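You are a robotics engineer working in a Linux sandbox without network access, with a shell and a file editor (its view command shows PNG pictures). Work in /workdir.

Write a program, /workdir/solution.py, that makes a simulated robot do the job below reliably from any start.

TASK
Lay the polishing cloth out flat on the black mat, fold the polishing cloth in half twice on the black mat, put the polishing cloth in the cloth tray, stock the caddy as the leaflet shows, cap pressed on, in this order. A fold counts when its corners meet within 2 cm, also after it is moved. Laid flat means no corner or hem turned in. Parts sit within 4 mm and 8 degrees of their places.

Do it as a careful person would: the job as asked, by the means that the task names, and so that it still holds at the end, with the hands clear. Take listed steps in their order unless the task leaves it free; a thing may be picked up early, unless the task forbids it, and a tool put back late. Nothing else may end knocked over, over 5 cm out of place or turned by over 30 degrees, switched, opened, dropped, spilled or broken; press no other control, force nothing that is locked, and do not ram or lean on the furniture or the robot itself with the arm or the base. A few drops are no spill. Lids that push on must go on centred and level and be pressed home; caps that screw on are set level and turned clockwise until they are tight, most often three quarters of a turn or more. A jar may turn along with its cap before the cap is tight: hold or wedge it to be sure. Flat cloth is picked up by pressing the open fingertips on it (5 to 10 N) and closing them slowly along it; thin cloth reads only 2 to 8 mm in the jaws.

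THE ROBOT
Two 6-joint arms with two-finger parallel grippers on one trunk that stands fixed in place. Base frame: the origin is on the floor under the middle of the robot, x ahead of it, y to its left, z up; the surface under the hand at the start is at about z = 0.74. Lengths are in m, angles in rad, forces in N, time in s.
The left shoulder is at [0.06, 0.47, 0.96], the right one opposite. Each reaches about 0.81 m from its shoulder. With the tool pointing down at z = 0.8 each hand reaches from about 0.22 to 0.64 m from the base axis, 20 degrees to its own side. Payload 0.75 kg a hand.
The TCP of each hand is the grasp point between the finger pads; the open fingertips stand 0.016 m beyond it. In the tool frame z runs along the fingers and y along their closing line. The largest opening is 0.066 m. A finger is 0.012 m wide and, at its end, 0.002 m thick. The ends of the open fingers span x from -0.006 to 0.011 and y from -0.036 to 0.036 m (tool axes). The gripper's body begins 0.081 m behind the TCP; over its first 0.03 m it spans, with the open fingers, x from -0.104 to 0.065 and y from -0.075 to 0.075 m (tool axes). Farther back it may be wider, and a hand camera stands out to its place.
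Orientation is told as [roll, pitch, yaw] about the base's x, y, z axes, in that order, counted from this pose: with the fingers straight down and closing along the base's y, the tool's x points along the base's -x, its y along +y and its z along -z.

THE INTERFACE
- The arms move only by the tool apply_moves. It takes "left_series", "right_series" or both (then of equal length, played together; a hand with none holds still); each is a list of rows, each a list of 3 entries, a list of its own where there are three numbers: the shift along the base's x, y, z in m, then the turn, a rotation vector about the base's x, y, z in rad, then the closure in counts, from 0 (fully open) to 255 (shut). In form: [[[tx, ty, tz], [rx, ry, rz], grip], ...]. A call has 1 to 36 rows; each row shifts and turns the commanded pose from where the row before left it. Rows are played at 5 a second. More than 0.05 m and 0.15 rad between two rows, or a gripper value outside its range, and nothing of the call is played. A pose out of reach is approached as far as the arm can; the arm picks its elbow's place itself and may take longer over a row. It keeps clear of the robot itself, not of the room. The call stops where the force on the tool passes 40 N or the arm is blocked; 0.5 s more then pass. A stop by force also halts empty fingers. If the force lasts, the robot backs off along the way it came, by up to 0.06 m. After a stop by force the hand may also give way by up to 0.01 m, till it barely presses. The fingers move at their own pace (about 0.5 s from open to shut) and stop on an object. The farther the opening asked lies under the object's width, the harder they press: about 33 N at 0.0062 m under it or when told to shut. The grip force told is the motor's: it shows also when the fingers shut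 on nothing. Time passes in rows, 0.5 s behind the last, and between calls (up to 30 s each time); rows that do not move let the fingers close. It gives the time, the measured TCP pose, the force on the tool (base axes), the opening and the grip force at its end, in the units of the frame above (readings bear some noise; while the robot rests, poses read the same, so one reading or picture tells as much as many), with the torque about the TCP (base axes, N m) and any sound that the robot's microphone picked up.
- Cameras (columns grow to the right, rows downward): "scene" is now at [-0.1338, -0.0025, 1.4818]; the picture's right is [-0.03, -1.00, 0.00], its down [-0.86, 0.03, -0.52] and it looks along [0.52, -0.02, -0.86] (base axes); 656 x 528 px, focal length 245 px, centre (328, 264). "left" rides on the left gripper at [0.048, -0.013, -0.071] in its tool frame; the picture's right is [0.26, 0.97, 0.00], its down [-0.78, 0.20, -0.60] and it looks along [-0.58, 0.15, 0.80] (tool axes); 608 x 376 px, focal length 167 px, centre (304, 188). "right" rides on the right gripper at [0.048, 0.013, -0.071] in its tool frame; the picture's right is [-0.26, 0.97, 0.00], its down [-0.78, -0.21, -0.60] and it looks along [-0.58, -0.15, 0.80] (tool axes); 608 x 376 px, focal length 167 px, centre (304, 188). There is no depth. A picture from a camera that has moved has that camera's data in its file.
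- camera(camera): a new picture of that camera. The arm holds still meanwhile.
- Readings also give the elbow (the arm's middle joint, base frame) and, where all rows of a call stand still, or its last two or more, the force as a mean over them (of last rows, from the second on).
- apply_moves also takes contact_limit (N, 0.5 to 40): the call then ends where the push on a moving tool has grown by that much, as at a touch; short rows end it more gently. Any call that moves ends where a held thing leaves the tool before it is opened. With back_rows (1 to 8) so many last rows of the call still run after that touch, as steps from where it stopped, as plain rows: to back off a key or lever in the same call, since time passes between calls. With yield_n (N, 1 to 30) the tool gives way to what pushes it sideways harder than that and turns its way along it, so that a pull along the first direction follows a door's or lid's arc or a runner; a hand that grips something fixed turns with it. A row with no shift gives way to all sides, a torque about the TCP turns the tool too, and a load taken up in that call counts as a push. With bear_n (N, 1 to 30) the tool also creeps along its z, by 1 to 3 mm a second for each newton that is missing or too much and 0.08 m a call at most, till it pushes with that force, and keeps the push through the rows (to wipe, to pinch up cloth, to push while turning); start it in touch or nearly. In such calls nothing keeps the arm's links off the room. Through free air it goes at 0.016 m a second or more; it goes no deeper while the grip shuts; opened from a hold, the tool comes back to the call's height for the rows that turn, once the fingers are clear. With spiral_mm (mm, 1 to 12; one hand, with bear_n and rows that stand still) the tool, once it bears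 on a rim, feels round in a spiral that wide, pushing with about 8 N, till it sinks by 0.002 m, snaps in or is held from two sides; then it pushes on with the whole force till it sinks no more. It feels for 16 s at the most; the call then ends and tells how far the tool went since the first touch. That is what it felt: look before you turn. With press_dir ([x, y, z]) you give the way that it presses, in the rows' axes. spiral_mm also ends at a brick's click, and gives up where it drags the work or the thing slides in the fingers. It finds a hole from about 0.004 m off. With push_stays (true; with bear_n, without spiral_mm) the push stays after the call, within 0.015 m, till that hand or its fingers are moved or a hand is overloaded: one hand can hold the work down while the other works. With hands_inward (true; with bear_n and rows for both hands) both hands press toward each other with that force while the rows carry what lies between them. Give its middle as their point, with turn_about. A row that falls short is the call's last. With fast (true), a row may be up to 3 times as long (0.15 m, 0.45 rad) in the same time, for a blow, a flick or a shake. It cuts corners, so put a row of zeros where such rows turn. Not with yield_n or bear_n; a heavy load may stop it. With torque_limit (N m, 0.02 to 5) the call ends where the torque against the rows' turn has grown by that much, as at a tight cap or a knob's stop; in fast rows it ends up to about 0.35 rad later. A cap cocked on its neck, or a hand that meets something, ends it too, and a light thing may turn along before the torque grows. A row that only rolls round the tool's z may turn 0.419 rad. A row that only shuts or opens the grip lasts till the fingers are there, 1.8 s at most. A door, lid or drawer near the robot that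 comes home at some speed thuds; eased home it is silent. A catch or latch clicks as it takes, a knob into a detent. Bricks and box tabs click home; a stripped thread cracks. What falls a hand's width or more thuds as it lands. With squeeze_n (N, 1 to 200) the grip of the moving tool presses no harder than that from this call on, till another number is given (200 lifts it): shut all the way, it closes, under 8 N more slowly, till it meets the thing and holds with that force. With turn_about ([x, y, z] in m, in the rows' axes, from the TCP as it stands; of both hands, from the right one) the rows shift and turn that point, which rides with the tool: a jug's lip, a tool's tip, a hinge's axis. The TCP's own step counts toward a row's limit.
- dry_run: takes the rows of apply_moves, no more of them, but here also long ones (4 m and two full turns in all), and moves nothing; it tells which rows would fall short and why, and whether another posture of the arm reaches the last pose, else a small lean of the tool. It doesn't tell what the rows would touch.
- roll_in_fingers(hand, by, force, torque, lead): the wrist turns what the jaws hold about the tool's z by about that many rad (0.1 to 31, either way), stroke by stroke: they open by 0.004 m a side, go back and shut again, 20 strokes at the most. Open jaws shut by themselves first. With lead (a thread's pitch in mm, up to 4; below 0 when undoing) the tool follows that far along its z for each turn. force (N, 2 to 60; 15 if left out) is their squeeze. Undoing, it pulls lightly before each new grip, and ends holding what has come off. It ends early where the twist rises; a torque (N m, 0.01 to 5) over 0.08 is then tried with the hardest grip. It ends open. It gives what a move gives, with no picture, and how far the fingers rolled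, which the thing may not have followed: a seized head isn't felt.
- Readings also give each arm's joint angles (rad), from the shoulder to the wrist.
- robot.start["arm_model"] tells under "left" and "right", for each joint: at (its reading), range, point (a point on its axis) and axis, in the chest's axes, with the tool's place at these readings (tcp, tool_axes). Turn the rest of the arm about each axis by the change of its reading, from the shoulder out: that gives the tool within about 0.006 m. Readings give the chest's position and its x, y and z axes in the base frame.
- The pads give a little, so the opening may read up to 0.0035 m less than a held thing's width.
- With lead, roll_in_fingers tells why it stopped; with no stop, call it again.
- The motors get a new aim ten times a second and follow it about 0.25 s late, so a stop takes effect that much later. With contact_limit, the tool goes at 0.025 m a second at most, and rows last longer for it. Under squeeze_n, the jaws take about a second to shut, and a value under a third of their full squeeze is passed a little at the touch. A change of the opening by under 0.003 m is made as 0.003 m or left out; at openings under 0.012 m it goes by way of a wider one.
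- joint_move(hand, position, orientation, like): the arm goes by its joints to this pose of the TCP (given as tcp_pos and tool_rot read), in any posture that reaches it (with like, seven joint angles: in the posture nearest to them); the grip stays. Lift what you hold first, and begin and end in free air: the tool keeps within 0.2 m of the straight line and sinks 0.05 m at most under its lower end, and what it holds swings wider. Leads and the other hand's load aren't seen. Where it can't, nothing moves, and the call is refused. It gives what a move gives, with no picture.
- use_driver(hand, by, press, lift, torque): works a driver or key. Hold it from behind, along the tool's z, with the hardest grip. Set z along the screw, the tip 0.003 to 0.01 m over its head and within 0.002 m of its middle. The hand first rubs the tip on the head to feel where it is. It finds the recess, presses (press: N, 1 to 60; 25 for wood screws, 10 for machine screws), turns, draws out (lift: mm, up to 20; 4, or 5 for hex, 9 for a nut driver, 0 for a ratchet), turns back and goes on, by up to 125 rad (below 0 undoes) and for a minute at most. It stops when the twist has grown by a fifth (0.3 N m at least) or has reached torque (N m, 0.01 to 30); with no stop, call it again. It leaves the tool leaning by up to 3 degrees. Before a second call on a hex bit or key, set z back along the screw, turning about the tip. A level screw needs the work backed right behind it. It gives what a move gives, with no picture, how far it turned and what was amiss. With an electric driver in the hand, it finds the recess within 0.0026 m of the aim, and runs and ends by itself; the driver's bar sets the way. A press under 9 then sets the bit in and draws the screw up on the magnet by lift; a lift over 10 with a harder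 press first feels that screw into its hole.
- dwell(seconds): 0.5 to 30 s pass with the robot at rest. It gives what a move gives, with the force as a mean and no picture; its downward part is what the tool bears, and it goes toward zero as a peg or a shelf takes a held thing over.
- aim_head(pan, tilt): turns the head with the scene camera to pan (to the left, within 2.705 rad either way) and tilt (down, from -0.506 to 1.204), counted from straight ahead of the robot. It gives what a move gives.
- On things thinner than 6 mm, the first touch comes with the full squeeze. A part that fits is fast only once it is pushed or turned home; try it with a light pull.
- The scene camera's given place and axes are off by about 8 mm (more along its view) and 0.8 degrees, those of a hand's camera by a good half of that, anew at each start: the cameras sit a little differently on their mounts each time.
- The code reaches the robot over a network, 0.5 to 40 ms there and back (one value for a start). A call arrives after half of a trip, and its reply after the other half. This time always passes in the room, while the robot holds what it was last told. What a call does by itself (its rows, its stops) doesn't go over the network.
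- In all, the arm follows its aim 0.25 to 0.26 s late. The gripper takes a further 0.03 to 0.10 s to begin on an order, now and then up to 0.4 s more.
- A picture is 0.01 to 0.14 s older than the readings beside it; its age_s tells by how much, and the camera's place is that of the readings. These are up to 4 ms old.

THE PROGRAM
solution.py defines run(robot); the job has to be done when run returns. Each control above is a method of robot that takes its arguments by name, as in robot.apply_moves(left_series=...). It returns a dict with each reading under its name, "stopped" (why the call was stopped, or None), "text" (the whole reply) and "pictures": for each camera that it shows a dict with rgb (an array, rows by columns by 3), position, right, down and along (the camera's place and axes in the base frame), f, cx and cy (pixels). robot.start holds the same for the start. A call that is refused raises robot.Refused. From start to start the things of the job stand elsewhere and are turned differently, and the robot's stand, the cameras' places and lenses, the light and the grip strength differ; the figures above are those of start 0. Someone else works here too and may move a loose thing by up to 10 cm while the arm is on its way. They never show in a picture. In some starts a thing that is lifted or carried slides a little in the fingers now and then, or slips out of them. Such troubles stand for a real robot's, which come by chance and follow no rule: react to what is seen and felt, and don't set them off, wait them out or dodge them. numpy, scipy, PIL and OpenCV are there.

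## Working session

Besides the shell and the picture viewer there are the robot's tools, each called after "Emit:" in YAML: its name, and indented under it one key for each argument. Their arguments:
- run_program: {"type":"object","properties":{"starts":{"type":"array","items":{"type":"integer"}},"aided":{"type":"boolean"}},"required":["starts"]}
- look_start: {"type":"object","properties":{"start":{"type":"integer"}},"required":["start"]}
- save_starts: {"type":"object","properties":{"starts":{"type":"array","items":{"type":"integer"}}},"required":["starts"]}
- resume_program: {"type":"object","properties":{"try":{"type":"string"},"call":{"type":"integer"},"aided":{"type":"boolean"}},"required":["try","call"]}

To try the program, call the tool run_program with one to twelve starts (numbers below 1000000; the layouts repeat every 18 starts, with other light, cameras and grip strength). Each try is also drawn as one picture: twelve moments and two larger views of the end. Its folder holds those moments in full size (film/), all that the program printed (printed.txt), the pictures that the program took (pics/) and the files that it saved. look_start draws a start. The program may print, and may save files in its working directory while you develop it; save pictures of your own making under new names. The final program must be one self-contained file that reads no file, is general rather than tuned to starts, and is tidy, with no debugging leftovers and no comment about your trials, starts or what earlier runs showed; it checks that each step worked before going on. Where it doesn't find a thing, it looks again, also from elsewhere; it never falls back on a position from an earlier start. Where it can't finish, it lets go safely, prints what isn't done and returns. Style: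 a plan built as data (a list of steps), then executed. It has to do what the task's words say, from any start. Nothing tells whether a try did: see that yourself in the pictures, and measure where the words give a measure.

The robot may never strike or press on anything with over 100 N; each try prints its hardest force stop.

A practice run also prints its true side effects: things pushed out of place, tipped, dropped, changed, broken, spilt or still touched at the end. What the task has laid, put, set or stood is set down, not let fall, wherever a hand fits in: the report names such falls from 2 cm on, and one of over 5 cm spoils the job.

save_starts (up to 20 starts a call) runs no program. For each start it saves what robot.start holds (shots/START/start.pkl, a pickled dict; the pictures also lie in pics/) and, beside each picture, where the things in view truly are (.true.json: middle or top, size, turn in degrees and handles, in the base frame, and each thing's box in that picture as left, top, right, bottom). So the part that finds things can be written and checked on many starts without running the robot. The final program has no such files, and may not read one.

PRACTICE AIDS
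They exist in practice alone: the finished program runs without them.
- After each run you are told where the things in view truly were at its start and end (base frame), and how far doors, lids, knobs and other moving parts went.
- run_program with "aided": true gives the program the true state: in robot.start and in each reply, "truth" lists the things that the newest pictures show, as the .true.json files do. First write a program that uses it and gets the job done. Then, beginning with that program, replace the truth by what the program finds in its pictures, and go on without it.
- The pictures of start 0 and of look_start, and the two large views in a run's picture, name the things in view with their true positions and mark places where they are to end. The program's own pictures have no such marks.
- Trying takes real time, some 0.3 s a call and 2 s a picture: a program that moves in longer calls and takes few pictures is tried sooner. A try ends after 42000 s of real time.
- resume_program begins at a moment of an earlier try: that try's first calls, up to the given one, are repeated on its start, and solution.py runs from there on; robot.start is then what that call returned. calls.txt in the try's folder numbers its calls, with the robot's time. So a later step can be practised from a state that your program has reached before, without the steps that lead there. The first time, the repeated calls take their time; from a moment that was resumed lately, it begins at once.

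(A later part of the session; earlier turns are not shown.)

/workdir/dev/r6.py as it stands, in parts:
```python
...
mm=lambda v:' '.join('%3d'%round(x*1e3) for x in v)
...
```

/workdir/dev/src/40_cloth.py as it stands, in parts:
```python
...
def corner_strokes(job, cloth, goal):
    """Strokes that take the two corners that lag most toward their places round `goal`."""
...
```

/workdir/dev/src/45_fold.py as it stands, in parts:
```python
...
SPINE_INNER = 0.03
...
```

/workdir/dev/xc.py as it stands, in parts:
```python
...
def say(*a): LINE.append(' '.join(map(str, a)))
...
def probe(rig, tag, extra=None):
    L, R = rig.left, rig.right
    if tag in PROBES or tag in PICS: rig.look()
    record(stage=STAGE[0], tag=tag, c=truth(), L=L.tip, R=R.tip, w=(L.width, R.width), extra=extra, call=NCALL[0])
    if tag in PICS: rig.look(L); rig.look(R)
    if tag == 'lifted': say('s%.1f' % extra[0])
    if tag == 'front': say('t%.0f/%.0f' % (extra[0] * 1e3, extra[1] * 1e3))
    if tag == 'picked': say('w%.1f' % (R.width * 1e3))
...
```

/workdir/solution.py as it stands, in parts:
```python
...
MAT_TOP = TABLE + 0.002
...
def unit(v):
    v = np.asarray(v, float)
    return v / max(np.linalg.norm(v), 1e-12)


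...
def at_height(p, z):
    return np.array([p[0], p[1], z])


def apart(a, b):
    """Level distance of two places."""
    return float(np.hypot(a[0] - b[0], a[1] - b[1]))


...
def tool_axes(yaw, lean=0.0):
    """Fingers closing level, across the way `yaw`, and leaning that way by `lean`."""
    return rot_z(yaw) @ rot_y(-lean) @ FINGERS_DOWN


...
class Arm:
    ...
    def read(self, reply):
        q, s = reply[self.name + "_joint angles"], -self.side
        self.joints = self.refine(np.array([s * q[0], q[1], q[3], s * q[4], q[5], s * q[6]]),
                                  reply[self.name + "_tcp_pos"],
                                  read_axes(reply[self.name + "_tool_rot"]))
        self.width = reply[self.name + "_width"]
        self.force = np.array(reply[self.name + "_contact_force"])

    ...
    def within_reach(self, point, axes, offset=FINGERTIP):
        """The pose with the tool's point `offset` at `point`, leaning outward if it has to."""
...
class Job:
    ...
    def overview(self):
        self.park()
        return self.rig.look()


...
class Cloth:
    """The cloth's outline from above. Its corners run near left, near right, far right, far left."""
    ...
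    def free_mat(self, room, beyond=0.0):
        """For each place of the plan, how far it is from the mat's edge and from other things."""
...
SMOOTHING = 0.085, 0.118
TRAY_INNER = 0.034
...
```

```bash
cd /workdir; cat dev/src/30_see.py dev/src/40_cloth.py
```

```text
# ---------------------------------------------------------------- seeing the things

TRAY_SIDE = 0.22
TRAY_FLOOR = TABLE + 0.004
TRAY_RIM = TABLE + 0.024


class Plan:
    """A picture redrawn as seen from above, on one level."""

    def __init__(self, view, z, low, high, step=0.001):
        self.low, self.step, self.z = np.asarray(low, float)[:2], step, z
        xs, ys = (np.arange(low[k], high[k], step) for k in (0, 1))
        self.places = np.dstack(np.meshgrid(xs, ys, [z], indexing="ij"))
        pixels = view.pixels(self.places).astype(np.float32)
        seen = view.shows(pixels) & ((self.places - view.place) @ view.axes[:, 2] > 0.01)
        self.rgb, self.balanced = (cv2.remap(image, pixels, None, cv2.INTER_CUBIC).astype(np.float32) * seen[..., None]
                                   for image in (view.rgb, view.balanced))

    def outline(self, mask):
        contours, _ = cv2.findContours(mask.astype(np.uint8), cv2.RETR_EXTERNAL, cv2.CHAIN_APPROX_NONE)
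        contour = max(contours, key=cv2.contourArea)[:, 0, ::-1]
        return np.c_[self.low + self.step * contour, np.full(len(contour), self.z)]

    def at(self, image, points):
        cells = (np.asarray(points)[..., :2] - self.low) / self.step
        return ndimage.map_coordinates(image.astype(np.float32), np.moveaxis(cells, -1, 0), order=1)


def table_plan(view, room, z, step=0.001):
    return Plan(view, z, (room.near - 0.01, room.right), (room.far - 0.12, room.left + 0.08), step)


def blobs(mask, least):
    """The mask's connected parts of at least `least` pixels, largest first."""
    count, labels, stats, _ = cv2.connectedComponentsWithStats(mask.astype(np.uint8))
    order = sorted(range(1, count), key=lambda k: -stats[k, 4])
    return [labels == k for k in order if stats[k, 4] >= least]


def is_yellow(c):
    r, g, b = c[..., 0], c[..., 1], c[..., 2]
    return (g > 0.64 * r) & (g < 1.08 * r) & (b < 0.47 * g) & (r > 40)


def is_pale(c):
    r, g, b = c[..., 0], c[..., 1], c[..., 2]
    return (b > 0.52 * r) & (b < 0.97 * r) & (g > 0.76 * r) & (g < 1.16 * r) & (r > 85)


def box_around(points):
    """The least rectangle round level points: middle, yaw of its first side, and sides."""
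    (x, y), sides, angle = cv2.minAreaRect((points[:, :2] * 1000).astype(np.float32))
    return np.array([x / 1000, y / 1000, points[0, 2]]), np.radians(angle), np.array(sides) / 1000


@dataclass
class Tip:
    """A corner of the cloth's outline, the ways of its two edges, and how unlike a hem's corner it is."""
    place: np.ndarray
    ways: list
    doubt: float
    blunt: float


class Cloth:
    """The cloth's outline from above. Its corners run near left, near right, far right, far left."""

    def __init__(self, view, room, z=MAT_TOP + 0.001):
        self.plan = plan = table_plan(view, room, z)
        parts = blobs(is_yellow(plan.rgb), 4000)
        if not parts:
            raise Failed("the cloth is not in view")
        tint = np.minimum(plan.rgb[..., 0], plan.rgb[..., 1]) - plan.rgb[..., 2]
        rim = cv2.dilate(parts[0].astype(np.uint8), np.ones((5, 5))) > 0
        core = cv2.erode(parts[0].astype(np.uint8), np.ones((7, 7))) > 0
        self.mask = ndimage.binary_fill_holes(blobs(core | rim & (tint > 0.48 * np.median(tint[parts[0]])), 1)[0])
        self.outline = plan.outline(self.mask)
        self.area = self.mask.sum() * plan.step ** 2
        self.middle = plan.places[self.mask].mean(0)
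        self.centre, yaw, sides = box_around(self.outline)
        quarter = int(np.round(yaw / (np.pi / 2)))
        self.yaw, self.sides = yaw - quarter * np.pi / 2, np.roll(sides, quarter)
        self.ahead, self.leftward = heading(self.yaw), heading(self.yaw + np.pi / 2)
        self.depth = ndimage.distance_transform_edt(self.mask) * plan.step
        if self.area < min(OPEN_AREA, 0.85 * sides.prod()):
            self.yaw = room.mat_yaw
        diagonals = quarters(self.yaw) + np.roll(quarters(self.yaw), 1, 0)
        self.corners = np.array([self.outline[np.argmax(self.outline @ d)] + 0.001 * d for d in diagonals])

    @property
    def is_flat(self):
        """All four corners are out, and no hem is turned in."""
        edges = np.roll(self.corners, -1, 0) - self.corners
        lengths = np.linalg.norm(edges, axis=1)
        inside = np.abs(np.cross(self.outline[:, None] - self.corners, edges)[..., 2] / lengths).min(1)
        square = [tip.place for tip in self.tips() if tip.doubt < 1.6]
        return (lengths.min() > 0.285 and self.area > 0.086 and inside.max() < 0.016
                and all(any(apart(corner, place) < 0.01 for place in square) for corner in self.corners))

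    def tips(self):
        """Points of the outline that look like a corner of the hem."""
        smooth = ndimage.gaussian_filter1d(self.outline, 1.5, axis=0, mode="wrap")
        run = np.r_[0.0, np.cumsum(np.linalg.norm(np.diff(smooth, axis=0), axis=1))]
        ring = np.stack([np.interp(np.arange(0.0, run[-1], 0.001), run, c) for c in smooth.T], 1)
        back, on = np.roll(ring, 24, 0) - ring, np.roll(ring, -24, 0) - ring
        sense = np.sign(np.cross(ring, np.roll(ring, -1, 0))[:, 2].sum())
        angles = np.arctan2(sense * np.cross(on, back)[:, 2], (on * back).sum(1)) % (2 * np.pi)
        tips = []
        for k in np.nonzero((angles == ndimage.minimum_filter1d(angles, 41, mode="wrap")) & (angles < 2.25))[0]:
            legs = [ring[(k + side * np.arange(7, 38)) % len(ring)] for side in (-1, 1)]
            ways = [unit(leg[-8:].mean(0) - leg[:8].mean(0)) for leg in legs]
            bent = sum(np.std(np.cross(leg, way)[:, 2]) for leg, way in zip(legs, ways))
            doubt = abs(np.arccos(np.clip(ways[0] @ ways[1], -1, 1)) - np.pi / 2) / 0.35 + bent / 0.002
            steps = np.linalg.lstsq(np.c_[ways[0], -ways[1]], legs[1].mean(0) - legs[0].mean(0), rcond=None)[0]
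            blunt = np.linalg.norm(ring - legs[0].mean(0) - steps[0] * ways[0], axis=1).min()
            tips.append(Tip(ring[k] - 0.002 * unit(ways[0] + ways[1]), ways, doubt, blunt))
        return tips

    def free_mat(self, room, beyond=0.0):
        """For each place of the plan, how far it is from the mat's edge and from other things."""
        plan = self.plan
        inside = room.mat_margin(plan.places) > 0
        bare = inside & ~ndimage.binary_dilation(self.mask, iterations=5)
        bright = plan.rgb.max(-1)
        things = ndimage.binary_opening(bare & (bright > 1.9 * np.percentile(bright[bare], 30)), iterations=3)
        things |= ndimage.binary_opening(~inside & ~self.mask & is_pale(plan.balanced), iterations=3)
        return ndimage.distance_transform_edt((room.mat_margin(plan.places) > -beyond) & ~things) * plan.step

    def rim(self, start, way):
        """Where a line from a point in the cloth leaves it."""
        line = start + np.arange(0.0, 0.45, 0.001)[:, None] * way
        return line[np.nonzero(self.plan.at(self.mask, line) > 0.5)[0].max(initial=0)]




def find_tray(view, room):
    """The tray's middle on its floor, and its yaw."""
    plan = Plan(view, TRAY_RIM, (room.near - 0.01, room.right + 0.01), (0.7, room.mat[1]), 0.002)
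    white = ndimage.binary_fill_holes(ndimage.binary_closing(is_pale(plan.balanced), iterations=2))
    for part in blobs(cv2.morphologyEx(white.astype(np.uint8), cv2.MORPH_OPEN, np.ones((21, 21))), 8000):
        middle, yaw, sides = box_around(plan.outline(part))
        if np.abs(sides - TRAY_SIDE).max() < 0.03:
            return at_height(middle, TRAY_FLOOR), (yaw + np.pi / 4) % (np.pi / 2) - np.pi / 4
    raise Failed("the tray is not in view")
# ---------------------------------------------------------------- handling the cloth

CLOTH_SIDE = 0.30
CLOTH_IN_JAWS = 0.0009
PINCH_OPENING = 0.048
PINCH_FORCE = 8.0
DRAG_REACH = 0.69
STROKE_REACH = 0.71
FRONT = 0.29
OPEN_AREA = 0.07


@dataclass
class Hold:
    """A pinch: its place, the tool's yaw and lean, and what it costs the arm."""
    arm: Arm
    point: np.ndarray
    yaw: float
    lean: float
    cost: float = 0.0

    def pose(self, height=0.0):
        axes = tool_axes(self.yaw, self.lean)
        return self.point + height * UP - axes @ FINGERTIP, axes

    def balls(self):
        return self.arm.balls(self.arm.inverse(*self.pose()), PINCH_OPENING)


def surface_under(room, point):
    return at_height(point, MAT_TOP if room.mat_margin(point) > -0.02 else TABLE)


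def holds_at(arm, point, across, twist=0.0):
    """The ways to pinch at a point with the jaws closing about along `across`, best first."""
    holds = []
    for side, off, lean in itertools.product((-1, 1), np.unique([-twist, -twist / 2, 0.0, twist / 2, twist]),
                                             np.arange(-0.7, 0.75, 0.1)):
        hold = Hold(arm, point, bearing(across) + side * np.pi / 2 + off, lean)
        hold.cost = (max(arm.strain(hold.pose(h)) for h in (0.0, 0.03)) + 2 * abs(lean) + 2 * abs(off)
                     + 0.1 * abs(wrap(hold.yaw - arm.outward(point))))
        if np.isfinite(hold.cost):
            holds.append(hold)
    return sorted(holds, key=lambda hold: hold.cost)


def hold_pair(lefts, rights):
    """The best two pinches that keep the hands apart, with their cost."""
    shapes = {id(hold): hold.balls() for hold in lefts[:40] + rights[:40]}
    for pair in sorted(itertools.product(lefts[:40], rights[:40]), key=lambda p: p[0].cost + p[1].cost):
        if gap_between(*(shapes[id(hold)] for hold in pair)) > 0.02:
            return list(pair), pair[0].cost + pair[1].cost
    return None, np.inf


def pinch(rig, holds, opening=PINCH_OPENING):
    """Presses the open fingertips on the cloth and gathers it between them."""
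    for attempt in range(3):
        empty = [hold for hold in holds if attempt == 0 or hold.arm.width < CLOTH_IN_JAWS]
        for hold in empty:
            hold.arm.grip = closure(opening + 0.006 * attempt)
        if attempt == 0:
            rig.swing({h.arm: h.arm.within_reach(h.point + 0.09 * UP, h.pose()[1]) for h in holds})
        else:
            rig.follow({h.arm: [h.pose(0.025)] for h in empty}, 0.008)
        low = {hold.arm: hold.pose(0.007) for hold in empty}
        rig.follow({arm: [pose] for arm, pose in low.items()}, 0.018)
        rig.settle(low, 0.001, 3)
        rig.press(low, PINCH_FORCE + 2 * attempt)
        rig.nudge({arm: 0 * UP for arm in low}, 255, rows=7)
        rig.ease(low)
        if all(hold.arm.width > CLOTH_IN_JAWS for hold in holds):
            return
    rig.open_to([hold.arm for hold in holds], opening)
    raise Failed("the fingers did not pick the cloth up")


def carry(rig, routes, pace=0.018):
    """Takes the fingertips through their places and axes; the cloth must stay in the jaws."""
    for station in zip(*routes.values()):
        goals = {arm: [arm.within_reach(*pose)] for arm, pose in zip(routes, station)}
        for _ in range(3):
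            stopped = rig.follow(goals, pace)
            if any(arm.width < CLOTH_IN_JAWS / 2 for arm in routes):
                raise Failed("the cloth slipped out of the fingers")
            if not stopped:
                break
            if "left the tool" not in stopped:
                raise Failed("a hand struck something")


def spread(rig, outward):
    """Lets go with the fingertips on the mat, so that they smooth the pinch out."""
    rig.press(outward, 5.0)
    rig.nudge({arm: way * PINCH_OPENING / 2 for arm, way in outward.items()}, closure(PINCH_OPENING), rows=5)
    rig.ease(outward)


def tauten(rig, most):
    """Parts the hands till the cloth between them is taut; gives their span."""
    span = apart(rig.left.tip, rig.right.tip)
    while span < most:
        line = unit(at_height(rig.left.tip - rig.right.tip, 0.0))
        carry(rig, {arm: [(arm.tip + arm.side * 0.004 * line, arm.pose[1])] for arm in rig.arms.values()})
        before, span = span, apart(rig.left.tip, rig.right.tip)
        if span < before + 0.003 or (rig.right.force - rig.left.force) @ line > 2 * 6.0:
            break
    return span


def best_place(cloth, room, yaw):
    """Where on the mat the open cloth has most room."""
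    free = cloth.free_mat(room)
    side = np.linspace(-1, 1, 31)
    border = np.r_[[(a, b, 0) for a in side for b in (-1, 1)], [(a, b, 0) for a in (-1, 1) for b in side]]
    border = border @ rot_z(yaw).T * CLOTH_SIDE / 2
    steps = np.arange(-0.06, 0.061, 0.005)
    places = room.mat + np.array([(x, y, 0.0) for x in steps for y in steps])
    clear = cloth.plan.at(free, places[:, None] + border).min(1)
    liked = room.mat + [-0.03, 0.0, 0.0]
    return places[np.argmax(np.minimum(clear, 0.03) - 0.1 * np.linalg.norm(places - liked, axis=1))]


def drag(job, cloth, goal):
    """Draws the cloth by its leading hem, raised so that it clears the mat's edge."""
    rig, room = job.rig, job.room
    way = max(quarters(room.mat_yaw), key=lambda n: n @ (goal - cloth.middle))
    normal = max(quarters(cloth.yaw), key=lambda n: n @ way)
    point = surface_under(room, cloth.rim(cloth.middle, way) - 0.02 * normal)
    length = (goal - point) @ way + (0.0 if cloth.area > OPEN_AREA else CLOTH_SIDE / 2)
    options = []
    for arm in rig.arms.values():
        steps = [s for s in np.linspace(0, max(length, 0.05), 41) if apart(point + s * way, arm.shoulder) < DRAG_REACH]
        for hold in holds_at(arm, point, np.cross(UP, normal), 0.3)[:1] if steps else ():
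            options.append((max(steps) - 0.02 * hold.cost, max(steps), hold))
    if not options:
        raise Failed("the cloth is out of reach")
    _, length, hold = max(options, key=lambda option: option[0])
    pinch(rig, [hold], 0.045)
    axes = tool_axes(hold.yaw)
    carry(rig, {hold.arm: [(at_height(point + share * length * way, MAT_TOP + height), axes)
                           for share, height in ((0.15, 0.03), (0.7, 0.03), (1.0, 0.01))]}, 0.02)
    spread(rig, {hold.arm: 0 * UP})


def stroke_routes(lines, turned=0.0):
    """Each hand's poses along its line, turning with the cloth; None where they are out of reach
    or the hands would meet."""
    if any(apart(point, arm.shoulder) > STROKE_REACH for arm, line in lines.items() for point in line):
        return None
    for ends in itertools.product((0.0, 1.3, -1.3), repeat=2):
        stations = {arm: list(zip(line, np.linspace(end - turned, end, len(line))))
                    for end, (arm, line) in zip(ends, lines.items())}
        if any(abs(yaw) > 0.5 and point[0] < FRONT for own in stations.values() for point, yaw in own):
            continue
        try:
            routes = {arm: [arm.within_reach(point, tool_axes(yaw)) for point, yaw in own]
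                      for arm, own in stations.items()}
        except Failed:
            continue
        shapes = [[arm.balls(arm.inverse(*pose), 0.0) for pose in route] for arm, route in routes.items()]
        if min(gap_between(a, b) for a, b in zip(*shapes)) > 0.02:
            return routes
    return None


def corner_strokes(job, cloth, goal):
    """Strokes that take the two corners that lag most toward their places round `goal`."""
    rig, room = job.rig, job.room
    normals = quarters(room.mat_yaw)
    wanted = goal + (normals + np.roll(normals, 1, 0)) * CLOTH_SIDE / 2
    lags = [(wanted - cloth.corners)[[k, (k + 1) % 4]].mean(0) @ normals[k] for k in range(4)]
    partly_off = room.mat_margin(cloth.corners[[0, 3]]).min() < -0.02 and lags[1] > 0.03
    usable = cloth.plan.places[(cloth.depth > 0.011) & (cloth.free_mat(room, 0.02) > 0.028)]
    for k in [1] if partly_off else np.argsort(lags)[::-1][:2]:
        ends = [k, (k + 1) % 4]
        if not len(usable):
            break
        starts = np.array([at_height(usable[np.linalg.norm(usable - c, axis=1).argmin()], MAT_TOP)
                           for c in cloth.corners[ends]])
        offsets = (starts - cloth.corners[ends]) * [1, 1, 0]
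        if np.linalg.norm(offsets, axis=1).max() > 0.08:
            continue
        goals = wanted[ends] + offsets @ rot_z(room.mat_yaw - cloth.yaw).T
        if partly_off:
            goals += min(0.0, (starts[0] - goals[0]) @ normals[2]) * normals[2]
        for share, arms in itertools.product(np.arange(1.0, 0.19, -0.05), itertools.permutations(rig.arms.values())):
            routes = stroke_routes({arm: np.linspace(a, a + share * (b - a), 4) for arm, a, b in zip(arms, starts, goals)})
            if routes:
                return routes
    return None


def stroke(rig, routes, opening=0.004):
    """Presses the fingertips on the cloth and slides it with them."""
    for arm in routes:
        arm.grip = closure(opening)
    rig.swing({arm: arm.within_reach(place + axes @ FINGERTIP + 0.08 * UP, axes)
               for arm, ((place, axes), *_) in routes.items()})
    low = {arm: (route[0][0] + 0.008 * UP, route[0][1]) for arm, route in routes.items()}
    rig.follow({arm: [pose] for arm, pose in low.items()}, 0.018)
    rig.settle(low, 0.0015, 2)
    rig.press(routes, 5.0)
    heights = {arm: (arm.place - route[0][0])[2] * UP for arm, route in routes.items()}
    stopped = rig.follow({arm: [(place + heights[arm], axes) for place, axes in route[1:]]
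                          for arm, route in routes.items()}, 0.012, bear_n=3, press_dir=[0, 0, -1])
    for arm in routes:
        arm.push = np.zeros(6)
    rig.nudge(dict.fromkeys(routes, 0.025 * UP))
    if stopped:
        raise Failed("a hand struck something")


def lay_flat(job):
    for attempt in range(10):
        cloth = Cloth(job.overview(), job.room)
        goal = best_place(cloth, job.room, job.room.mat_yaw)
        on_mat = cloth.plan.at(cloth.free_mat(job.room), cloth.outline).min() > 0.006
        report(job, cloth, on_mat)  # DBG
        if cloth.is_flat and on_mat and apart(cloth.centre, goal) < 0.02:
            return cloth
        try:
            if routes := corner_strokes(job, cloth, goal):
                stroke(job.rig, routes)
            else:
                drag(job, cloth, goal)
        except Failed as trouble:
            print("Laying the cloth out again:", trouble)
            let_cloth_go(job)
    raise Failed("the cloth does not lie flat")


def let_cloth_go(job):
    """Lowers whatever cloth is in the jaws to the mat, and opens them."""
    rig = job.rig
    holding = [arm for arm in rig.arms.values() if arm.grip == 255 and arm.width > CLOTH_IN_JAWS / 2]
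    if holding:
        rig.follow({arm: [arm.within_reach(at_height(arm.tip + [0.05, 0, 0], MAT_TOP + 0.025), arm.pose[1])]
                    for arm in holding}, 0.02)
    rig.open_to(rig.arms.values(), PINCH_OPENING)
```

```bash
cd /workdir; cat dev/src/45_fold.py dev/src/70_run.py; cat dev/x46.py dev/x45.py dev/xc.py dev/build.py
```

```text
# ---------------------------------------------------------------- folding

RIDGE_OPENING = 0.043
RIDGE_WIDTH = 0.016
LONGEST_HALF = 0.144
HANG_HEIGHT = 0.168
LAY_FROM = 0.56
# Way gone, height and tilt of the fingertips while hanging cloth is drawn down on the mat.
LAY = ((0.005, 0.150, 0.55), (0.06, 0.132, 0.50), (0.12, 0.112, 0.38), (0.17, 0.085, 0.22),
       (0.22, 0.048, 0.08), (0.26, 0.015, 0.0))
# The arch lies so far from the strip's end and from its hems, and is raised between two openings.
ARCH_ALONG = 0.045
ARCH_INSET = 0.034
ARCH_OPENINGS = 0.056, 0.045, 0.040, 0.035
TUNNEL_ROOM = 0.004
HEM_SLOPE = 0.60
HEM_OPENING = 0.032
HEM_DEPTH = 0.028
HEM_HEIGHT = 0.0015
SPINE_ALONG = 0.042
SPINE_INNER = 0.03
ROLLED_WRIST = np.array([0.0, 0.0, 0.0, 1.5, 0.0, 0.0])
# Share of the way and height of the fingertips while a fold is turned over, and each hand's roll and bend.
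FLIP = ((0.06, 0.032, (0.3, 0.55), (0.6, 1.3)), (0.16, 0.058, (0.75, 0.35), (0.95, 0.85)),
        (0.28, 0.080, (1.2, 0.15), (1.3, 0.45)), (0.45, 0.090, (1.65, -0.03), (1.65, -0.03)),
        (0.64, 0.080, (2.0, -0.2), (2.0, -0.2)), (0.79, 0.062, (2.3, -0.4), (2.3, -0.4)),
        (0.91, 0.040, (2.7, -0.6), (2.75, -0.6)), (1.0, 0.016, (np.pi, -0.75), (np.pi, -0.8)))
# The carried layers spread when they are let go, so they are laid this much short and this far out.
FLIP_SHORT = -0.005
FLIP_OUT = 0.003
FLIP_PULL = 0.0
RELEASE = 0.016
SMOOTHING = 0.078, 0.122
TRAY_INNER = 0.034
TRAY_LEAN = 0.3


def tip_pose(tip, axes):
    return tip - axes @ FINGERTIP, axes


def come_down(rig, poses):
    """Brings the fingertips to their poses just above the cloth, and presses them on it."""
    if rig.follow({arm: [pose] for arm, pose in poses.items()}, 0.018):
        raise Failed("a hand struck something")
    rig.settle(poses, 0.0007, 4)
    rig.press(poses, PINCH_FORCE)


def close_slowly(rig, shifts, width, rows):
    rig.nudge(shifts, closure(width), rows)
    rig.open_to(shifts, width)


def raise_ridge(rig, cloth):
    """Both hands gather a ridge on the line that halves the cloth between its near and its far edge."""
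    holds = []
    for arm in rig.arms.values():
        out = arm.side * cloth.leftward
        point = cloth.rim(cloth.centre, out) - 0.022 * out
        point = (cloth.rim(point, cloth.ahead) + cloth.rim(point, -cloth.ahead)) / 2 + 0.003 * cloth.ahead
        holds.append(Hold(arm, point, bearing(-out), 0.35))
        arm.grip = closure(RIDGE_OPENING)
    rig.swing({h.arm: (h.pose(0.05)[0] + [0.0, 0.02 * h.arm.side, 0.0], h.pose()[1]) for h in holds})
    come_down(rig, {hold.arm: hold.pose(0.007) for hold in holds})
    for width in (RIDGE_WIDTH, 0.0):
        close_slowly(rig, {hold.arm: 0 * UP for hold in holds}, width, 7)
        rig.ease(rig.arms.values())
    return holds


def longer_half(rig, hold):
    """How far the cloth reaches from a hand's shut fingers, toward the robot or away from it."""
    view, tip = rig.look(hold.arm), hold.arm.tip
    camera_side = unit(hold.arm.pose[1][:, 0] * [1, 1, 0])
    steps = np.r_[np.arange(-0.2, -0.04, 0.001), np.arange(0.04, 0.2, 0.001)]
    pixels = view.pixels(at_height(tip + 0.008 * camera_side, hold.point[2])
                         + steps[:, None] * np.cross(camera_side, UP))
    return np.abs(steps[is_yellow(colours_at(view.rgb, pixels)) & view.shows(pixels)]).max(initial=0.0)


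def hang_and_lay(rig, holds):
    """Lifts the ridge till both halves hang, and draws them down on each other toward the robot."""
    middle = (rig.left.tip + rig.right.tip) / 2
    spokes = [(hold.arm.tip - middle) * [1, 1, 0] for hold in holds]

    def go(stations, pace):
        carry(rig, {hold.arm: [(np.array([x, middle[1], MAT_TOP + height]) + spoke, rot_y(-tilt) @ hold.pose()[1])
                               for x, height, tilt in stations] for hold, spoke in zip(holds, spokes)}, pace)

    go([(middle[0], HANG_HEIGHT, 0.0)], 0.02)
    span = tauten(rig, apart(*spokes) + 0.006)
    spokes = [span / 2 * unit(spoke) for spoke in spokes]
    go([(LAY_FROM, HANG_HEIGHT, LAY[0][2])], 0.02)
    rig.call("dwell", seconds=1.0)
    go([(LAY_FROM - gone, height, tilt) for gone, height, tilt in LAY], 0.015)
    rig.open_to(rig.arms.values(), 0.03)


def folded_cloth(job, folds):
    """The cloth in the head's picture, where it has the shape of so many clean folds."""
    cloth = Cloth(job.overview(), job.room, MAT_TOP + 0.004 * folds)
    short, long = np.sort(cloth.sides)
    probe(job.rig, 'shape', (short, long, cloth.area))  # DBG
    if not (0.135 < short < 0.175 and abs(long - CLOTH_SIDE / folds) < 0.04 and cloth.area > 0.75 * short * long):
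        raise Failed("the cloth's corners do not meet")
    return cloth


def fold_once(job):
    rig = job.rig
    cloth = Cloth(job.overview(), job.room)
    if not cloth.is_flat:
        raise Failed("the cloth no longer lies flat")
    holds = raise_ridge(rig, cloth)
    probe(rig, 'ridge', [longer_half(rig, hold) for hold in holds])  # DBG
    if any(hold.arm.width < CLOTH_IN_JAWS or longer_half(rig, hold) > LONGEST_HALF for hold in holds):
        spread(rig, {hold.arm: 0 * UP for hold in holds})
        raise Failed("the fingers did not get the cloth's middle")
    hang_and_lay(rig, holds)
    folded_cloth(job, 1)


def turn_strip(job):
    """Slides the halved cloth round by a quarter turn, its hems to the left, and draws it taut."""
    cloth, mat = folded_cloth(job, 1), job.room.mat
    start, goal = at_height(cloth.centre, MAT_TOP), np.array([mat[0] - 0.015, max(mat[1] + 0.02, -0.035), MAT_TOP])
    spokes, turned = np.array([[0.02, 0.12, 0.0], [0.03, -0.11, 0.0]]), np.pi / 2 - cloth.yaw
    routes = stroke_routes({
        arm: [start + s * (goal - start) + rot_z(cloth.yaw + s * (turned + 0.06)) @ spoke * (1 + 0.05 * s)
              for s in np.linspace(0, 1, 10)] for arm, spoke in zip(job.rig.arms.values(), spokes)}, turned)
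    if not routes:
        raise Failed("the halved cloth is out of reach")
    stroke(job.rig, routes)
    cloth = folded_cloth(job, 1)
    if cloth.sides[0] < cloth.sides[1] or abs(cloth.yaw) > 0.2:
        raise Failed("the halved cloth has not turned with the fingers")


def side_axes(arm, inward, slope):
    """Fingers that point inward and down by `slope`, one above the other."""
    z, x = np.cos(slope) * inward - np.sin(slope) * UP, arm.side * np.cross(UP, inward)
    return np.stack([x, np.cross(z, x), z], 1)


def tunnel(view, mouth, along):
    """Where along the hem a fingertip has most room under the arch, and how much."""
    spots, heights = np.arange(-0.024, 0.036, 0.0005), np.arange(-0.012, 0.03, 0.0005)
    red, green, blue = colours_at(view.rgb, view.pixels(mouth + spots[:, None, None] * along + heights[:, None] * UP)).T
    cloth = (blue < 0.55 * green - 4) & (green < 1.08 * red)
    roof = ndimage.median_filter(heights[cloth.argmax(0)], 5)
    floor = np.interp(spots, spots[[0, -1]], [np.median(roof[:8]), np.median(roof[-8:])])
    room = ndimage.gaussian_filter1d(ndimage.minimum_filter1d(roof - floor, 21), 2)
    best = np.argmax(np.where(np.abs(spots) < 0.014, room, -1.0))
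    return spots[best], room[best]


def take_hems(rig, strip, along):
    """The right hand arches both layers near the strip's end; the left one reaches in under the arch.
    Tells whether it has got both."""
    left, right, out = rig.left, rig.right, np.cross(UP, along)
    hem = strip.rim(strip.corners[0] + ARCH_ALONG * along - 0.03 * out, out)
    middle = at_height(strip.rim(hem - ARCH_INSET * out, -along), MAT_TOP) + ARCH_ALONG * along
    arch = Hold(right, middle + 0.003 * UP, bearing(out), 0.58)
    axes, mouth = side_axes(left, -out, HEM_SLOPE), middle + ARCH_INSET * out
    tip = mouth - HEM_DEPTH * out + (HEM_HEIGHT + (HEM_OPENING / 2 + 0.003) * np.cos(HEM_SLOPE)) * UP
    lookout = tip_pose(mouth - 0.028 * along + 0.02 * out + 0.022 * UP, axes)
    left.grip, right.grip = closure(HEM_OPENING), closure(ARCH_OPENINGS[0])
    if left.joints[4] > 0:
        rig.take_posture(left, left.inverse(*tip_pose(tip + [0.02, 0.07, 0.1], axes), ROLLED_WRIST))
    rig.follow({left: [lookout]}, 0.018)
    rig.swing({right: arch.pose(0.05)})
    come_down(rig, {right: arch.pose(0.006)})
    for opening in ARCH_OPENINGS[1:]:
        close_slowly(rig, {right: 0 * UP}, opening, 4)
        aside, room = tunnel(rig.look(left), mouth - 0.003 * out, along)
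        probe(rig, 'front', (aside, room, mouth, along))  # DBG
        if room > TUNNEL_ROOM:
            break
    tip = tip + aside * along
    outside = tip_pose(tip + (HEM_DEPTH + 0.019) * out + 0.004 * UP, axes)
    rig.follow({left: [outside]}, 0.008)
    for pose in (tip_pose(tip + back * out, axes) for back in (HEM_DEPTH + 0.002, 0.021, 0.013, 0.006, 0.0)):
        rig.follow({left: [pose]}, 0.008)
        rig.settle({left: pose}, 0.001, 2)
    probe(rig, 'in')  # DBG
    rig.ease([right])
    rig.follow({right: [(right.place + 0.05 * UP - 0.04 * out, right.pose[1])]}, 0.015)
    for width in (0.016, 0.007, 0.0):
        close_slowly(rig, {left: 0 * UP}, width, 3)
    rig.follow({left: [tip_pose(tip + 0.02 * UP, axes)]}, 0.015)
    view = rig.look(left)
    beneath = at_height(middle, MAT_TOP + 0.002) + np.array(
        [a * along + b * out for a in np.arange(-0.012, 0.024, 0.003) for b in np.arange(0.001, 0.017, 0.003)])
    left_behind = is_yellow(colours_at(view.rgb, view.pixels(beneath))).mean()
    probe(rig, 'lifted', (left_behind, view.pixels(beneath)))  # DBG
    rig.follow({left: [tip_pose(tip, axes)]}, 0.01)
    if left_behind < 0.4 and left.width > CLOTH_IN_JAWS:
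        return True
    rig.open_to([left], HEM_OPENING)
    rig.follow({left: [outside]}, 0.01)
    return False


def scoop_fold(rig, arm, nose, out, axes, thick, inner, shift):
    """One fingertip presses on the layers `inner` behind a fold, the other scoops the fold up."""
    outer = 0.012
    axes = turn(np.cross(UP, out) * np.arcsin(0.6 * thick / (inner + outer))) @ axes
    point = at_height(nose + (outer - inner) / 2 * out, MAT_TOP + 0.7 * thick)
    arm.grip = closure(inner + outer)
    rig.swing({arm: arm.within_reach(point + 0.06 * UP, axes)})
    come_down(rig, {arm: arm.within_reach(point + 0.007 * UP, axes)})
    close_slowly(rig, {arm: -shift * out}, 0.0, 7)
    rig.ease([arm])
    if arm.width < CLOTH_IN_JAWS:
        raise Failed("the fingers did not pick the fold up")


def flip_pose(arm, tip, out, roll, bend):
    """Fingers that hold the cloth from the side, bent against its plane, and rolled over with it."""
    return tip_pose(tip, turn(roll * out) @ side_axes(arm, -arm.side * out, bend))


def flip_route(arm, out, goal):
    """A hand's poses in an arc to the goal, rolling as far as its wrist allows."""
    stations = [(at_height(arm.tip + share * (goal - arm.tip), MAT_TOP + height), *hands[HANDS.index(arm.name)])
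                for share, height, *hands in FLIP]
    end, _, last_bend = stations[-1]
    for most in np.arange(np.pi, 2.4, -0.04):
        last = flip_pose(arm, end, out, most, last_bend)
        joints = arm.inverse(*last, arm.joints)
        if joints is not None and joints[2] > 0.6 and -2.92 < joints[5] < 1.0:
            return [flip_pose(arm, tip, out, min(roll, most - 0.15), bend) for tip, roll, bend in stations[:-1]] + [last]
    raise Failed("the far end of the halved cloth is out of reach")


def turn_over(rig, out, goals):
    """Both hands take the strip's end over to their goals."""
    routes = {arm: flip_route(arm, out, goal) for arm, goal in goals.items()}
    for first in range(0, len(FLIP), 2):
        if rig.follow({arm: route[first:first + 2] for arm, route in routes.items()}, 0.018):
            raise Failed("the hands were stopped while they turned the fold over")
        first == 2 and probe(rig, 'mid')  # DBG
    rig.settle({arm: route[-1] for arm, route in routes.items()}, 0.001, 2)


def draw_out(rig, arm):
    """Opens the jaws a little and draws the fingers out from between the layers."""
    rig.open_to([arm], RELEASE)
    place, axes = arm.place - 0.05 * arm.pose[1][:, 2], arm.pose[1]
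    rig.follow({arm: [(place, axes)]}, 0.01)
    rig.follow({arm: [(place + [-0.04, 0.02 * arm.side, 0.09], axes @ rot_z(0.6 * arm.side))]})


def smooth_out(rig, out):
    """The right hand strokes the top layer's slack away from the hems, which the left hand holds."""
    start, axes = at_height(rig.left.tip, MAT_TOP + 0.008), tool_axes(bearing(out), 0.58)
    stroke(rig, {rig.right: [tip_pose(start - gone * out, axes) for gone in SMOOTHING]})
    rig.follow({rig.right: [(rig.right.place + 0.04 * UP - 0.04 * out, axes)]})


def fold_again(job):
    rig = job.rig
    job.park()
    for _ in range(4):
        job.park(rig.right)
        strip = Cloth(rig.look(), job.room, MAT_TOP + 0.004)
        along = unit(at_height(strip.corners[3] - strip.corners[0], 0.0))
        probe(rig, 'before', strip.corners)  # DBG
        if take_hems(rig, strip, along):
            break
    else:
        raise Failed("the fingers did not get both layers of the halved cloth")
    out = np.cross(UP, along)
    end = strip.rim(strip.corners[1] + 0.03 * (along + out), -along)
    scoop_fold(rig, rig.right, strip.rim(end + SPINE_ALONG * along, -out), -out, tool_axes(bearing(-along), 0.25),
               0.003, SPINE_INNER, SPINE_INNER / 2 - 0.001)
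    far = Cloth(rig.look(), job.room, MAT_TOP + 0.004).corners
    probe(rig, 'spine', far)  # DBG
    goal = far[3] - (ARCH_ALONG + FLIP_SHORT) * along + (FLIP_OUT - HEM_DEPTH) * out
    shift = (((far[2] - rig.right.tip) @ along - SPINE_ALONG - FLIP_SHORT) * along
             + ((goal - rig.left.tip) @ out - FLIP_PULL) * out)
    turn_over(rig, out, {rig.left: goal, rig.right: rig.right.tip + shift})
    probe(rig, 'held')  # DBG
    draw_out(rig, rig.right)
    smooth_out(rig, out)
    probe(rig, 'smooth')  # DBG
    draw_out(rig, rig.left)
    folded_cloth(job, 2)


def put_in_tray(job):
    """Grips the folded side and draws the cloth over the tray's rim, so that its layers never hang apart."""
    rig, arm = job.rig, job.rig.right
    cloth = folded_cloth(job, 2)
    tray, yaw = find_tray(rig.look(), job.room)
    scoop_fold(rig, arm, cloth.rim(cloth.centre, -cloth.leftward), -cloth.leftward, tool_axes(cloth.yaw, TRAY_LEAN),
               0.0046, TRAY_INNER, TRAY_INNER / 2)
    probe(rig, 'picked')  # DBG
    axes, way = tool_axes(yaw, TRAY_LEAN), heading(yaw - np.pi / 2)
    tips = [at_height(arm.tip + 0.04 * way, TABLE + 0.045)]
    tips += [tray + gone * way + height * UP for gone, height in ((-0.04, 0.041), (0.025, 0.02), (0.06, 0.016))]
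    carry(rig, {arm: [(tip, axes) for tip in tips]}, 0.015)
    rig.open_to([arm], 0.024)
    cloth = folded_cloth(job, 2)
    tray, yaw = find_tray(rig.look(), job.room)
    if np.abs((cloth.outline - tray) @ rot_z(yaw))[:, :2].max() > TRAY_SIDE / 2 + 0.005:
        raise Failed("the cloth does not lie within the tray")


# ---------------------------------------------------------------- the plan

@dataclass(frozen=True)
class Step:
    """What is done and by which function; how often it may fail; the step that the work is then
    taken up at, if not this one; and the step without which it cannot be done."""
    name: str
    action: Callable
    tries: int = 2
    back_to: str = None
    needs: str = "measure the table"


PLAN = [
    Step("measure the table", survey, needs=None),
    Step("take the caddy off the cloth", free_cloth),
    Step("lay the cloth out flat", lay_flat),
    Step("make room for folding", make_room, needs="lay the cloth out flat"),
    Step("fold the cloth in half", fold_once, 4, "lay the cloth out flat", "lay the cloth out flat"),
    Step("turn the halved cloth", turn_strip, 3, "lay the cloth out flat", "fold the cloth in half"),
    Step("fold the cloth in half again", fold_again, 3, "lay the cloth out flat", "turn the halved cloth"),
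    Step("put the cloth in the tray", put_in_tray, 3, needs="fold the cloth in half again"),
    Step("put the caddy back", put_caddy_back),
    Step("put the dropper bottle in the caddy", partial(stock, kind=BOTTLE), 1),
    Step("press the cap on", partial(stock, kind=CAP), 1, needs="put the dropper bottle in the caddy"),
    Step("put the dust blower in the caddy", partial(stock, kind=BLOWER), 1),
    Step("put the swab tube in the caddy", partial(stock, kind=TUBE), 1),
]


def clear_hands(job):
    """Lets go of the cloth, and takes both hands away from the table."""
    for action in (let_cloth_go, Job.park):
        try:
            action(job)
        except Failed as trouble:
            print(f"While clearing the hands, {trouble}.")


def execute(job, plan):
    """Works through the plan; gives the names of the steps that are not done."""
    names = [step.name for step in plan]
    failures, done, index = dict.fromkeys(names, 0), {None}, 0
    while index < len(plan):
        step, index = plan[index], index + 1
        if step.needs not in done:
            continue
        try:
            step.action(job)
            done.add(step.name)
            stage_end(job, step)  # DBG
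        except Failed as trouble:
            print(f"Could not {step.name}: {trouble}.")
            stage_end(job, step, trouble)  # DBG
            clear_hands(job)
            failures[step.name] += 1
            if failures[step.name] < step.tries:
                index = names.index(step.back_to or step.name)
                done -= set(names[index:])
    return [name for name in names if name not in done]


def run(robot):
    job = Job(robot)
    undone = execute(job, PLAN)
    clear_hands(job)
    print("Not done: " + "; ".join(undone) + "." if undone else "All done.")
VARS = [dict(), dict(SMOOTHING=(0.075, 0.125))]
def main(robot):
    V = variant() % len(VARS); globals().update(VARS[V]); say('V%d' % V); PICS.extend(['held', 'smooth']); STOP[0] = True
    try:
        job = JOB[0] = Job(Spy(robot)); undone = execute(job, PLAN[:8]); say(undone)
    except SystemError: pass
    finally: print(' | '.join(LINE))
VARS = [{}]
def main(robot):
    V = variant() % len(VARS); globals().update(VARS[V]); say('V%d' % V); PICS.extend(['arch']); STOP[0] = True
    try:
        job = JOB[0] = Job(Spy(robot)); undone = execute(job, PLAN); clear_hands(job); seated(job); say(undone)
    except SystemError: pass
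    finally: print(' | '.join(LINE))
JOB = [None]; ORDER = [None]; STAGE = ['']; RES = []; LINE = []; PICS = []; PROBES = ['lifted', 'spine', 'held', 'picked']; STOP = [True]; TIMES = [0]
X, Y = np.eye(3)[:2]
SHORT = {'lay the cloth out flat': 'flat', 'fold the cloth in half': 'f1', 'turn the halved cloth': 'turn', 'fold the cloth in half again': 'f2', 'put the cloth in the tray': 'tray'}
def say(*a): LINE.append(' '.join(map(str, a)))
def note(*a): say(*a)
def report(job, cl, on_mat): TIMES[0] += 1
def record(**k): RES.append(k); pickle.dump(RES, open('res.pkl', 'wb'))
def truth(job=None): return mine(JOB[0], TRUTH['polishing cloth']['own_corners'])[ORDER[0] or [0, 1, 2, 3]]
def set_order():
    """nl, nr, fr, fl of the flat cloth"""
    ORDER[0] = None; c = truth(); m = c.mean(0)
    ORDER[0] = [int(np.argmax((c - m) @ d)) for d in ([-1, 1, 0], [-1, -1, 0], [1, -1, 0], [1, 1, 0])]; TRUTH['order'] = ORDER[0]
def gaps(tag):
    c = truth()
    if tag[:2] in ('f1', 'tu'): say('%s %d,%d' % (tag, *mm([apart(c[3], c[0]), apart(c[2], c[1])])))
    else:
        c = c[[1, 2, 3, 0]]; d = c - c[0]
        say('%s x %d %d %d y %d %d %d W%d' % (tag, *mm(d[1:, 0]), *mm(d[1:, 1]), mm(max(np.linalg.norm(a - b) for a in c for b in c))))
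def probe(rig, tag, extra=None):
    L, R = rig.left, rig.right
    if tag in PROBES or tag in PICS: rig.look()
    record(stage=STAGE[0], tag=tag, c=truth(), L=L.tip, R=R.tip, w=(L.width, R.width), extra=extra, call=NCALL[0])
    if tag in PICS: rig.look(L); rig.look(R)
    if tag == 'lifted': say('s%.1f' % extra[0])
    if tag == 'front': say('t%.0f/%.0f' % (extra[0] * 1e3, extra[1] * 1e3))
    if tag == 'picked': say('w%.1f' % (R.width * 1e3))
def stage_end(job, step, trouble=None):
    name = SHORT.get(step.name); STAGE[0] = {'flat': 'f1', 'f1': 'turn', 'turn': 'f2', 'f2': 'tray'}.get(name, STAGE[0])
    if trouble:
        say('FAIL@%d' % NCALL[0])
        if STOP[0] and name in ('turn', 'f2', 'tray') or name == 'f1' and 'meet' in str(trouble) and STOP[0]: clear_hands(job); job.rig.look(); gaps(name); record(stage=name, tag='end', c=truth(), call=NCALL[0]); raise SystemError
        return
    if name or step.name == 'measure the table':
        job.overview()
        if name == 'flat': set_order(); say('flat%d' % TIMES[0])
        elif name and name != 'f1': gaps('%s@%d' % (name, NCALL[0]))
        record(stage=name, tag='end', c=truth(), call=NCALL[0]); save_state(job)
def resume(robot, path):
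    job = JOB[0] = load_state(robot, '/workdir/runs/' + path); ORDER[0] = TRUTH.get('order'); return job
def true_at(job, name): return mine(job, TRUTH[name]['centre'])
def probe_caddy(*a): pass
def probe_seat(*a): pass
def probe_cap(*a): pass
def probe_seen(*a): pass
def probe_held(*a): pass
def seated(job):
    job.overview(); c = TRUTH['cleaning caddy']; cd = Caddy(at_height(c['centre'], c['foot_top_z'][0]), np.radians(c['yaw']))
    say('END', *['%s%s' % (k.name[-4:], mm(np.array(TRUTH[k.name]['centre']) - cd.seat(k).at(k.height / 2))) + (' t%d' % TRUTH[k.name]['tilt']) * (TRUTH[k.name]['tilt'] > 3) for k in KINDS if k.name in TRUTH])
import sys,glob,re
parts=[open(f).read().strip('\n') for f in sorted(glob.glob('/workdir/dev/src/*.py'))]
src='\n\n\n'.join(parts)+'\n'
open('/workdir/dev/lib.py','w').write(src)
if sys.argv[1:]==['final']:
    open('/workdir/solution.py','w').write(''.join(l for l in src.splitlines(True) if not l.rstrip().endswith('# DBG')))
elif len(sys.argv)>1:
    open('/workdir/solution.py','w').write(src+''.join('\n\n'+open('/workdir/dev/'+a).read() for a in sys.argv[1:]))
```

```bash
cd /workdir; python3 - <<'E'
p='dev/src/40_cloth.py'; s=open(p).read()
s=s.replace('''def stroke(rig, routes, opening=0.004):''','''def ruck_stroke(job, cloth):
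    """Where a ruck shortens the left or the right hem: a stroke that draws its lagging corner out."""
    usable = cloth.plan.places[(cloth.depth > 0.013) & (cloth.free_mat(job.room, 0.02) > 0.028)]
    for arm, ends in ((job.rig.right, cloth.corners[[1, 2]]), (job.rig.left, cloth.corners[[0, 3]])):
        missing = TAUT_SIDE - apart(*ends)
        if missing > 0.006:
            corner, other = sorted(ends, key=lambda end: abs((end - cloth.centre) @ cloth.ahead))
            start = at_height(usable[np.linalg.norm(usable - corner, axis=1).argmin()], MAT_TOP)
            return {arm: [arm.within_reach(start + gone * unit(corner - other), tool_axes(0.0))
                          for gone in (0.0, missing + 0.004)]}
    return None


def stroke(rig, routes, opening=0.004):''')
s=s.replace('CLOTH_SIDE = 0.30\n','CLOTH_SIDE = 0.30\nTAUT_SIDE = 0.305\n')
s=s.replace('''    for attempt in range(10):
        cloth = Cloth(job.overview(), job.room)''','''    smoothed = 0
    for _ in range(12):
        cloth = Cloth(job.overview(), job.room)''')
s=s.replace('''        if cloth.is_flat and on_mat and apart(cloth.centre, goal) < 0.02:
            return cloth
        try:
            if routes := corner_strokes(job, cloth, goal):
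                stroke(job.rig, routes)
''','''        try:
            if cloth.is_flat and on_mat and apart(cloth.centre, goal) < 0.02:
                routes = ruck_stroke(job, cloth) if smoothed < 3 else None
                probe(job.rig, 'ruck', (cloth.corners, bool(routes)))  # DBG
                if not routes:
                    return
                stroke(job.rig, routes)
                smoothed += 1
            elif routes := corner_strokes(job, cloth, goal):
                stroke(job.rig, routes)
''')
open(p,'w').write(s)
p='dev/xc.py'; s=open(p).read()
s=s.replace("    if tag == 'picked':","    if tag == 'ruck': c = extra[0]; say('r%d/%d' % tuple(mm([apart(c[1], c[2]), apart(c[0], c[3])])))\n    if tag == 'picked':")
open(p,'w').write(s)
p='dev/x46.py'; s=open(p).read()
s=s.replace("dict(SMOOTHING=(0.075, 0.125))","dict(SPINE_INNER=0.022, TRAY_INNER=0.025)")
open(p,'w').write(s)
E
grep -n "lay_flat" dev/src/*.py; cat dev/r6.py; python3 dev/build.py dbg.py xh.py xc.py x46.py; rm -f v/lock*; python3 -c "import ast;ast.parse(open('solution.py').read())"
```

```text
dev/src/40_cloth.py:228:def lay_flat(job):
dev/src/70_run.py:19:    Step("lay the cloth out flat", lay_flat),
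import sys,glob,pickle,numpy as np
mm=lambda v:' '.join('%3d'%round(x*1e3) for x in v)
A=[]
for r in sorted(sum((glob.glob(f'/workdir/runs/{a}') for a in sys.argv[1:]),[])):
    try: R={(x['stage'],x['tag']):x for x in pickle.load(open(r+'/res.pkl','rb'))}
    except FileNotFoundError: continue
    if ('f2','end') not in R: continue
    o=r.split('/')[-1].replace('start',''); row=[]
    k=('turn','end') if ('turn','end') in R else ('f2','before')
    c=R[k]['c']; v=np.r_[(c[3]-c[0])[:2],(c[2]-c[1])[:2]]; o+=' near/far '+mm(v); row+=list(v)
    for k in (('f2','end'),('tray','end')):
        if k not in R: row+=[np.nan]*10; continue
        c=R[k]['c'][[1,2,3,0]]; d=c-c[0]; W=max(np.linalg.norm(a-b) for a in c for b in c)
        o+=' | x %s y %s z %s W%d'%(mm(d[1:,0]),mm(d[1:,1]),mm(d[1:,2]),W*1e3); row+=list(d[1:].T.ravel())+[W]
    print(o); A.append(row)
A=np.array(A); print('median',mm(np.nan_to_num(np.nanmedian(A,0)))); print('mad*1.5',mm(np.nan_to_num(1.5*np.nanmedian(abs(A-np.nanmedian(A,0)),0))))
```

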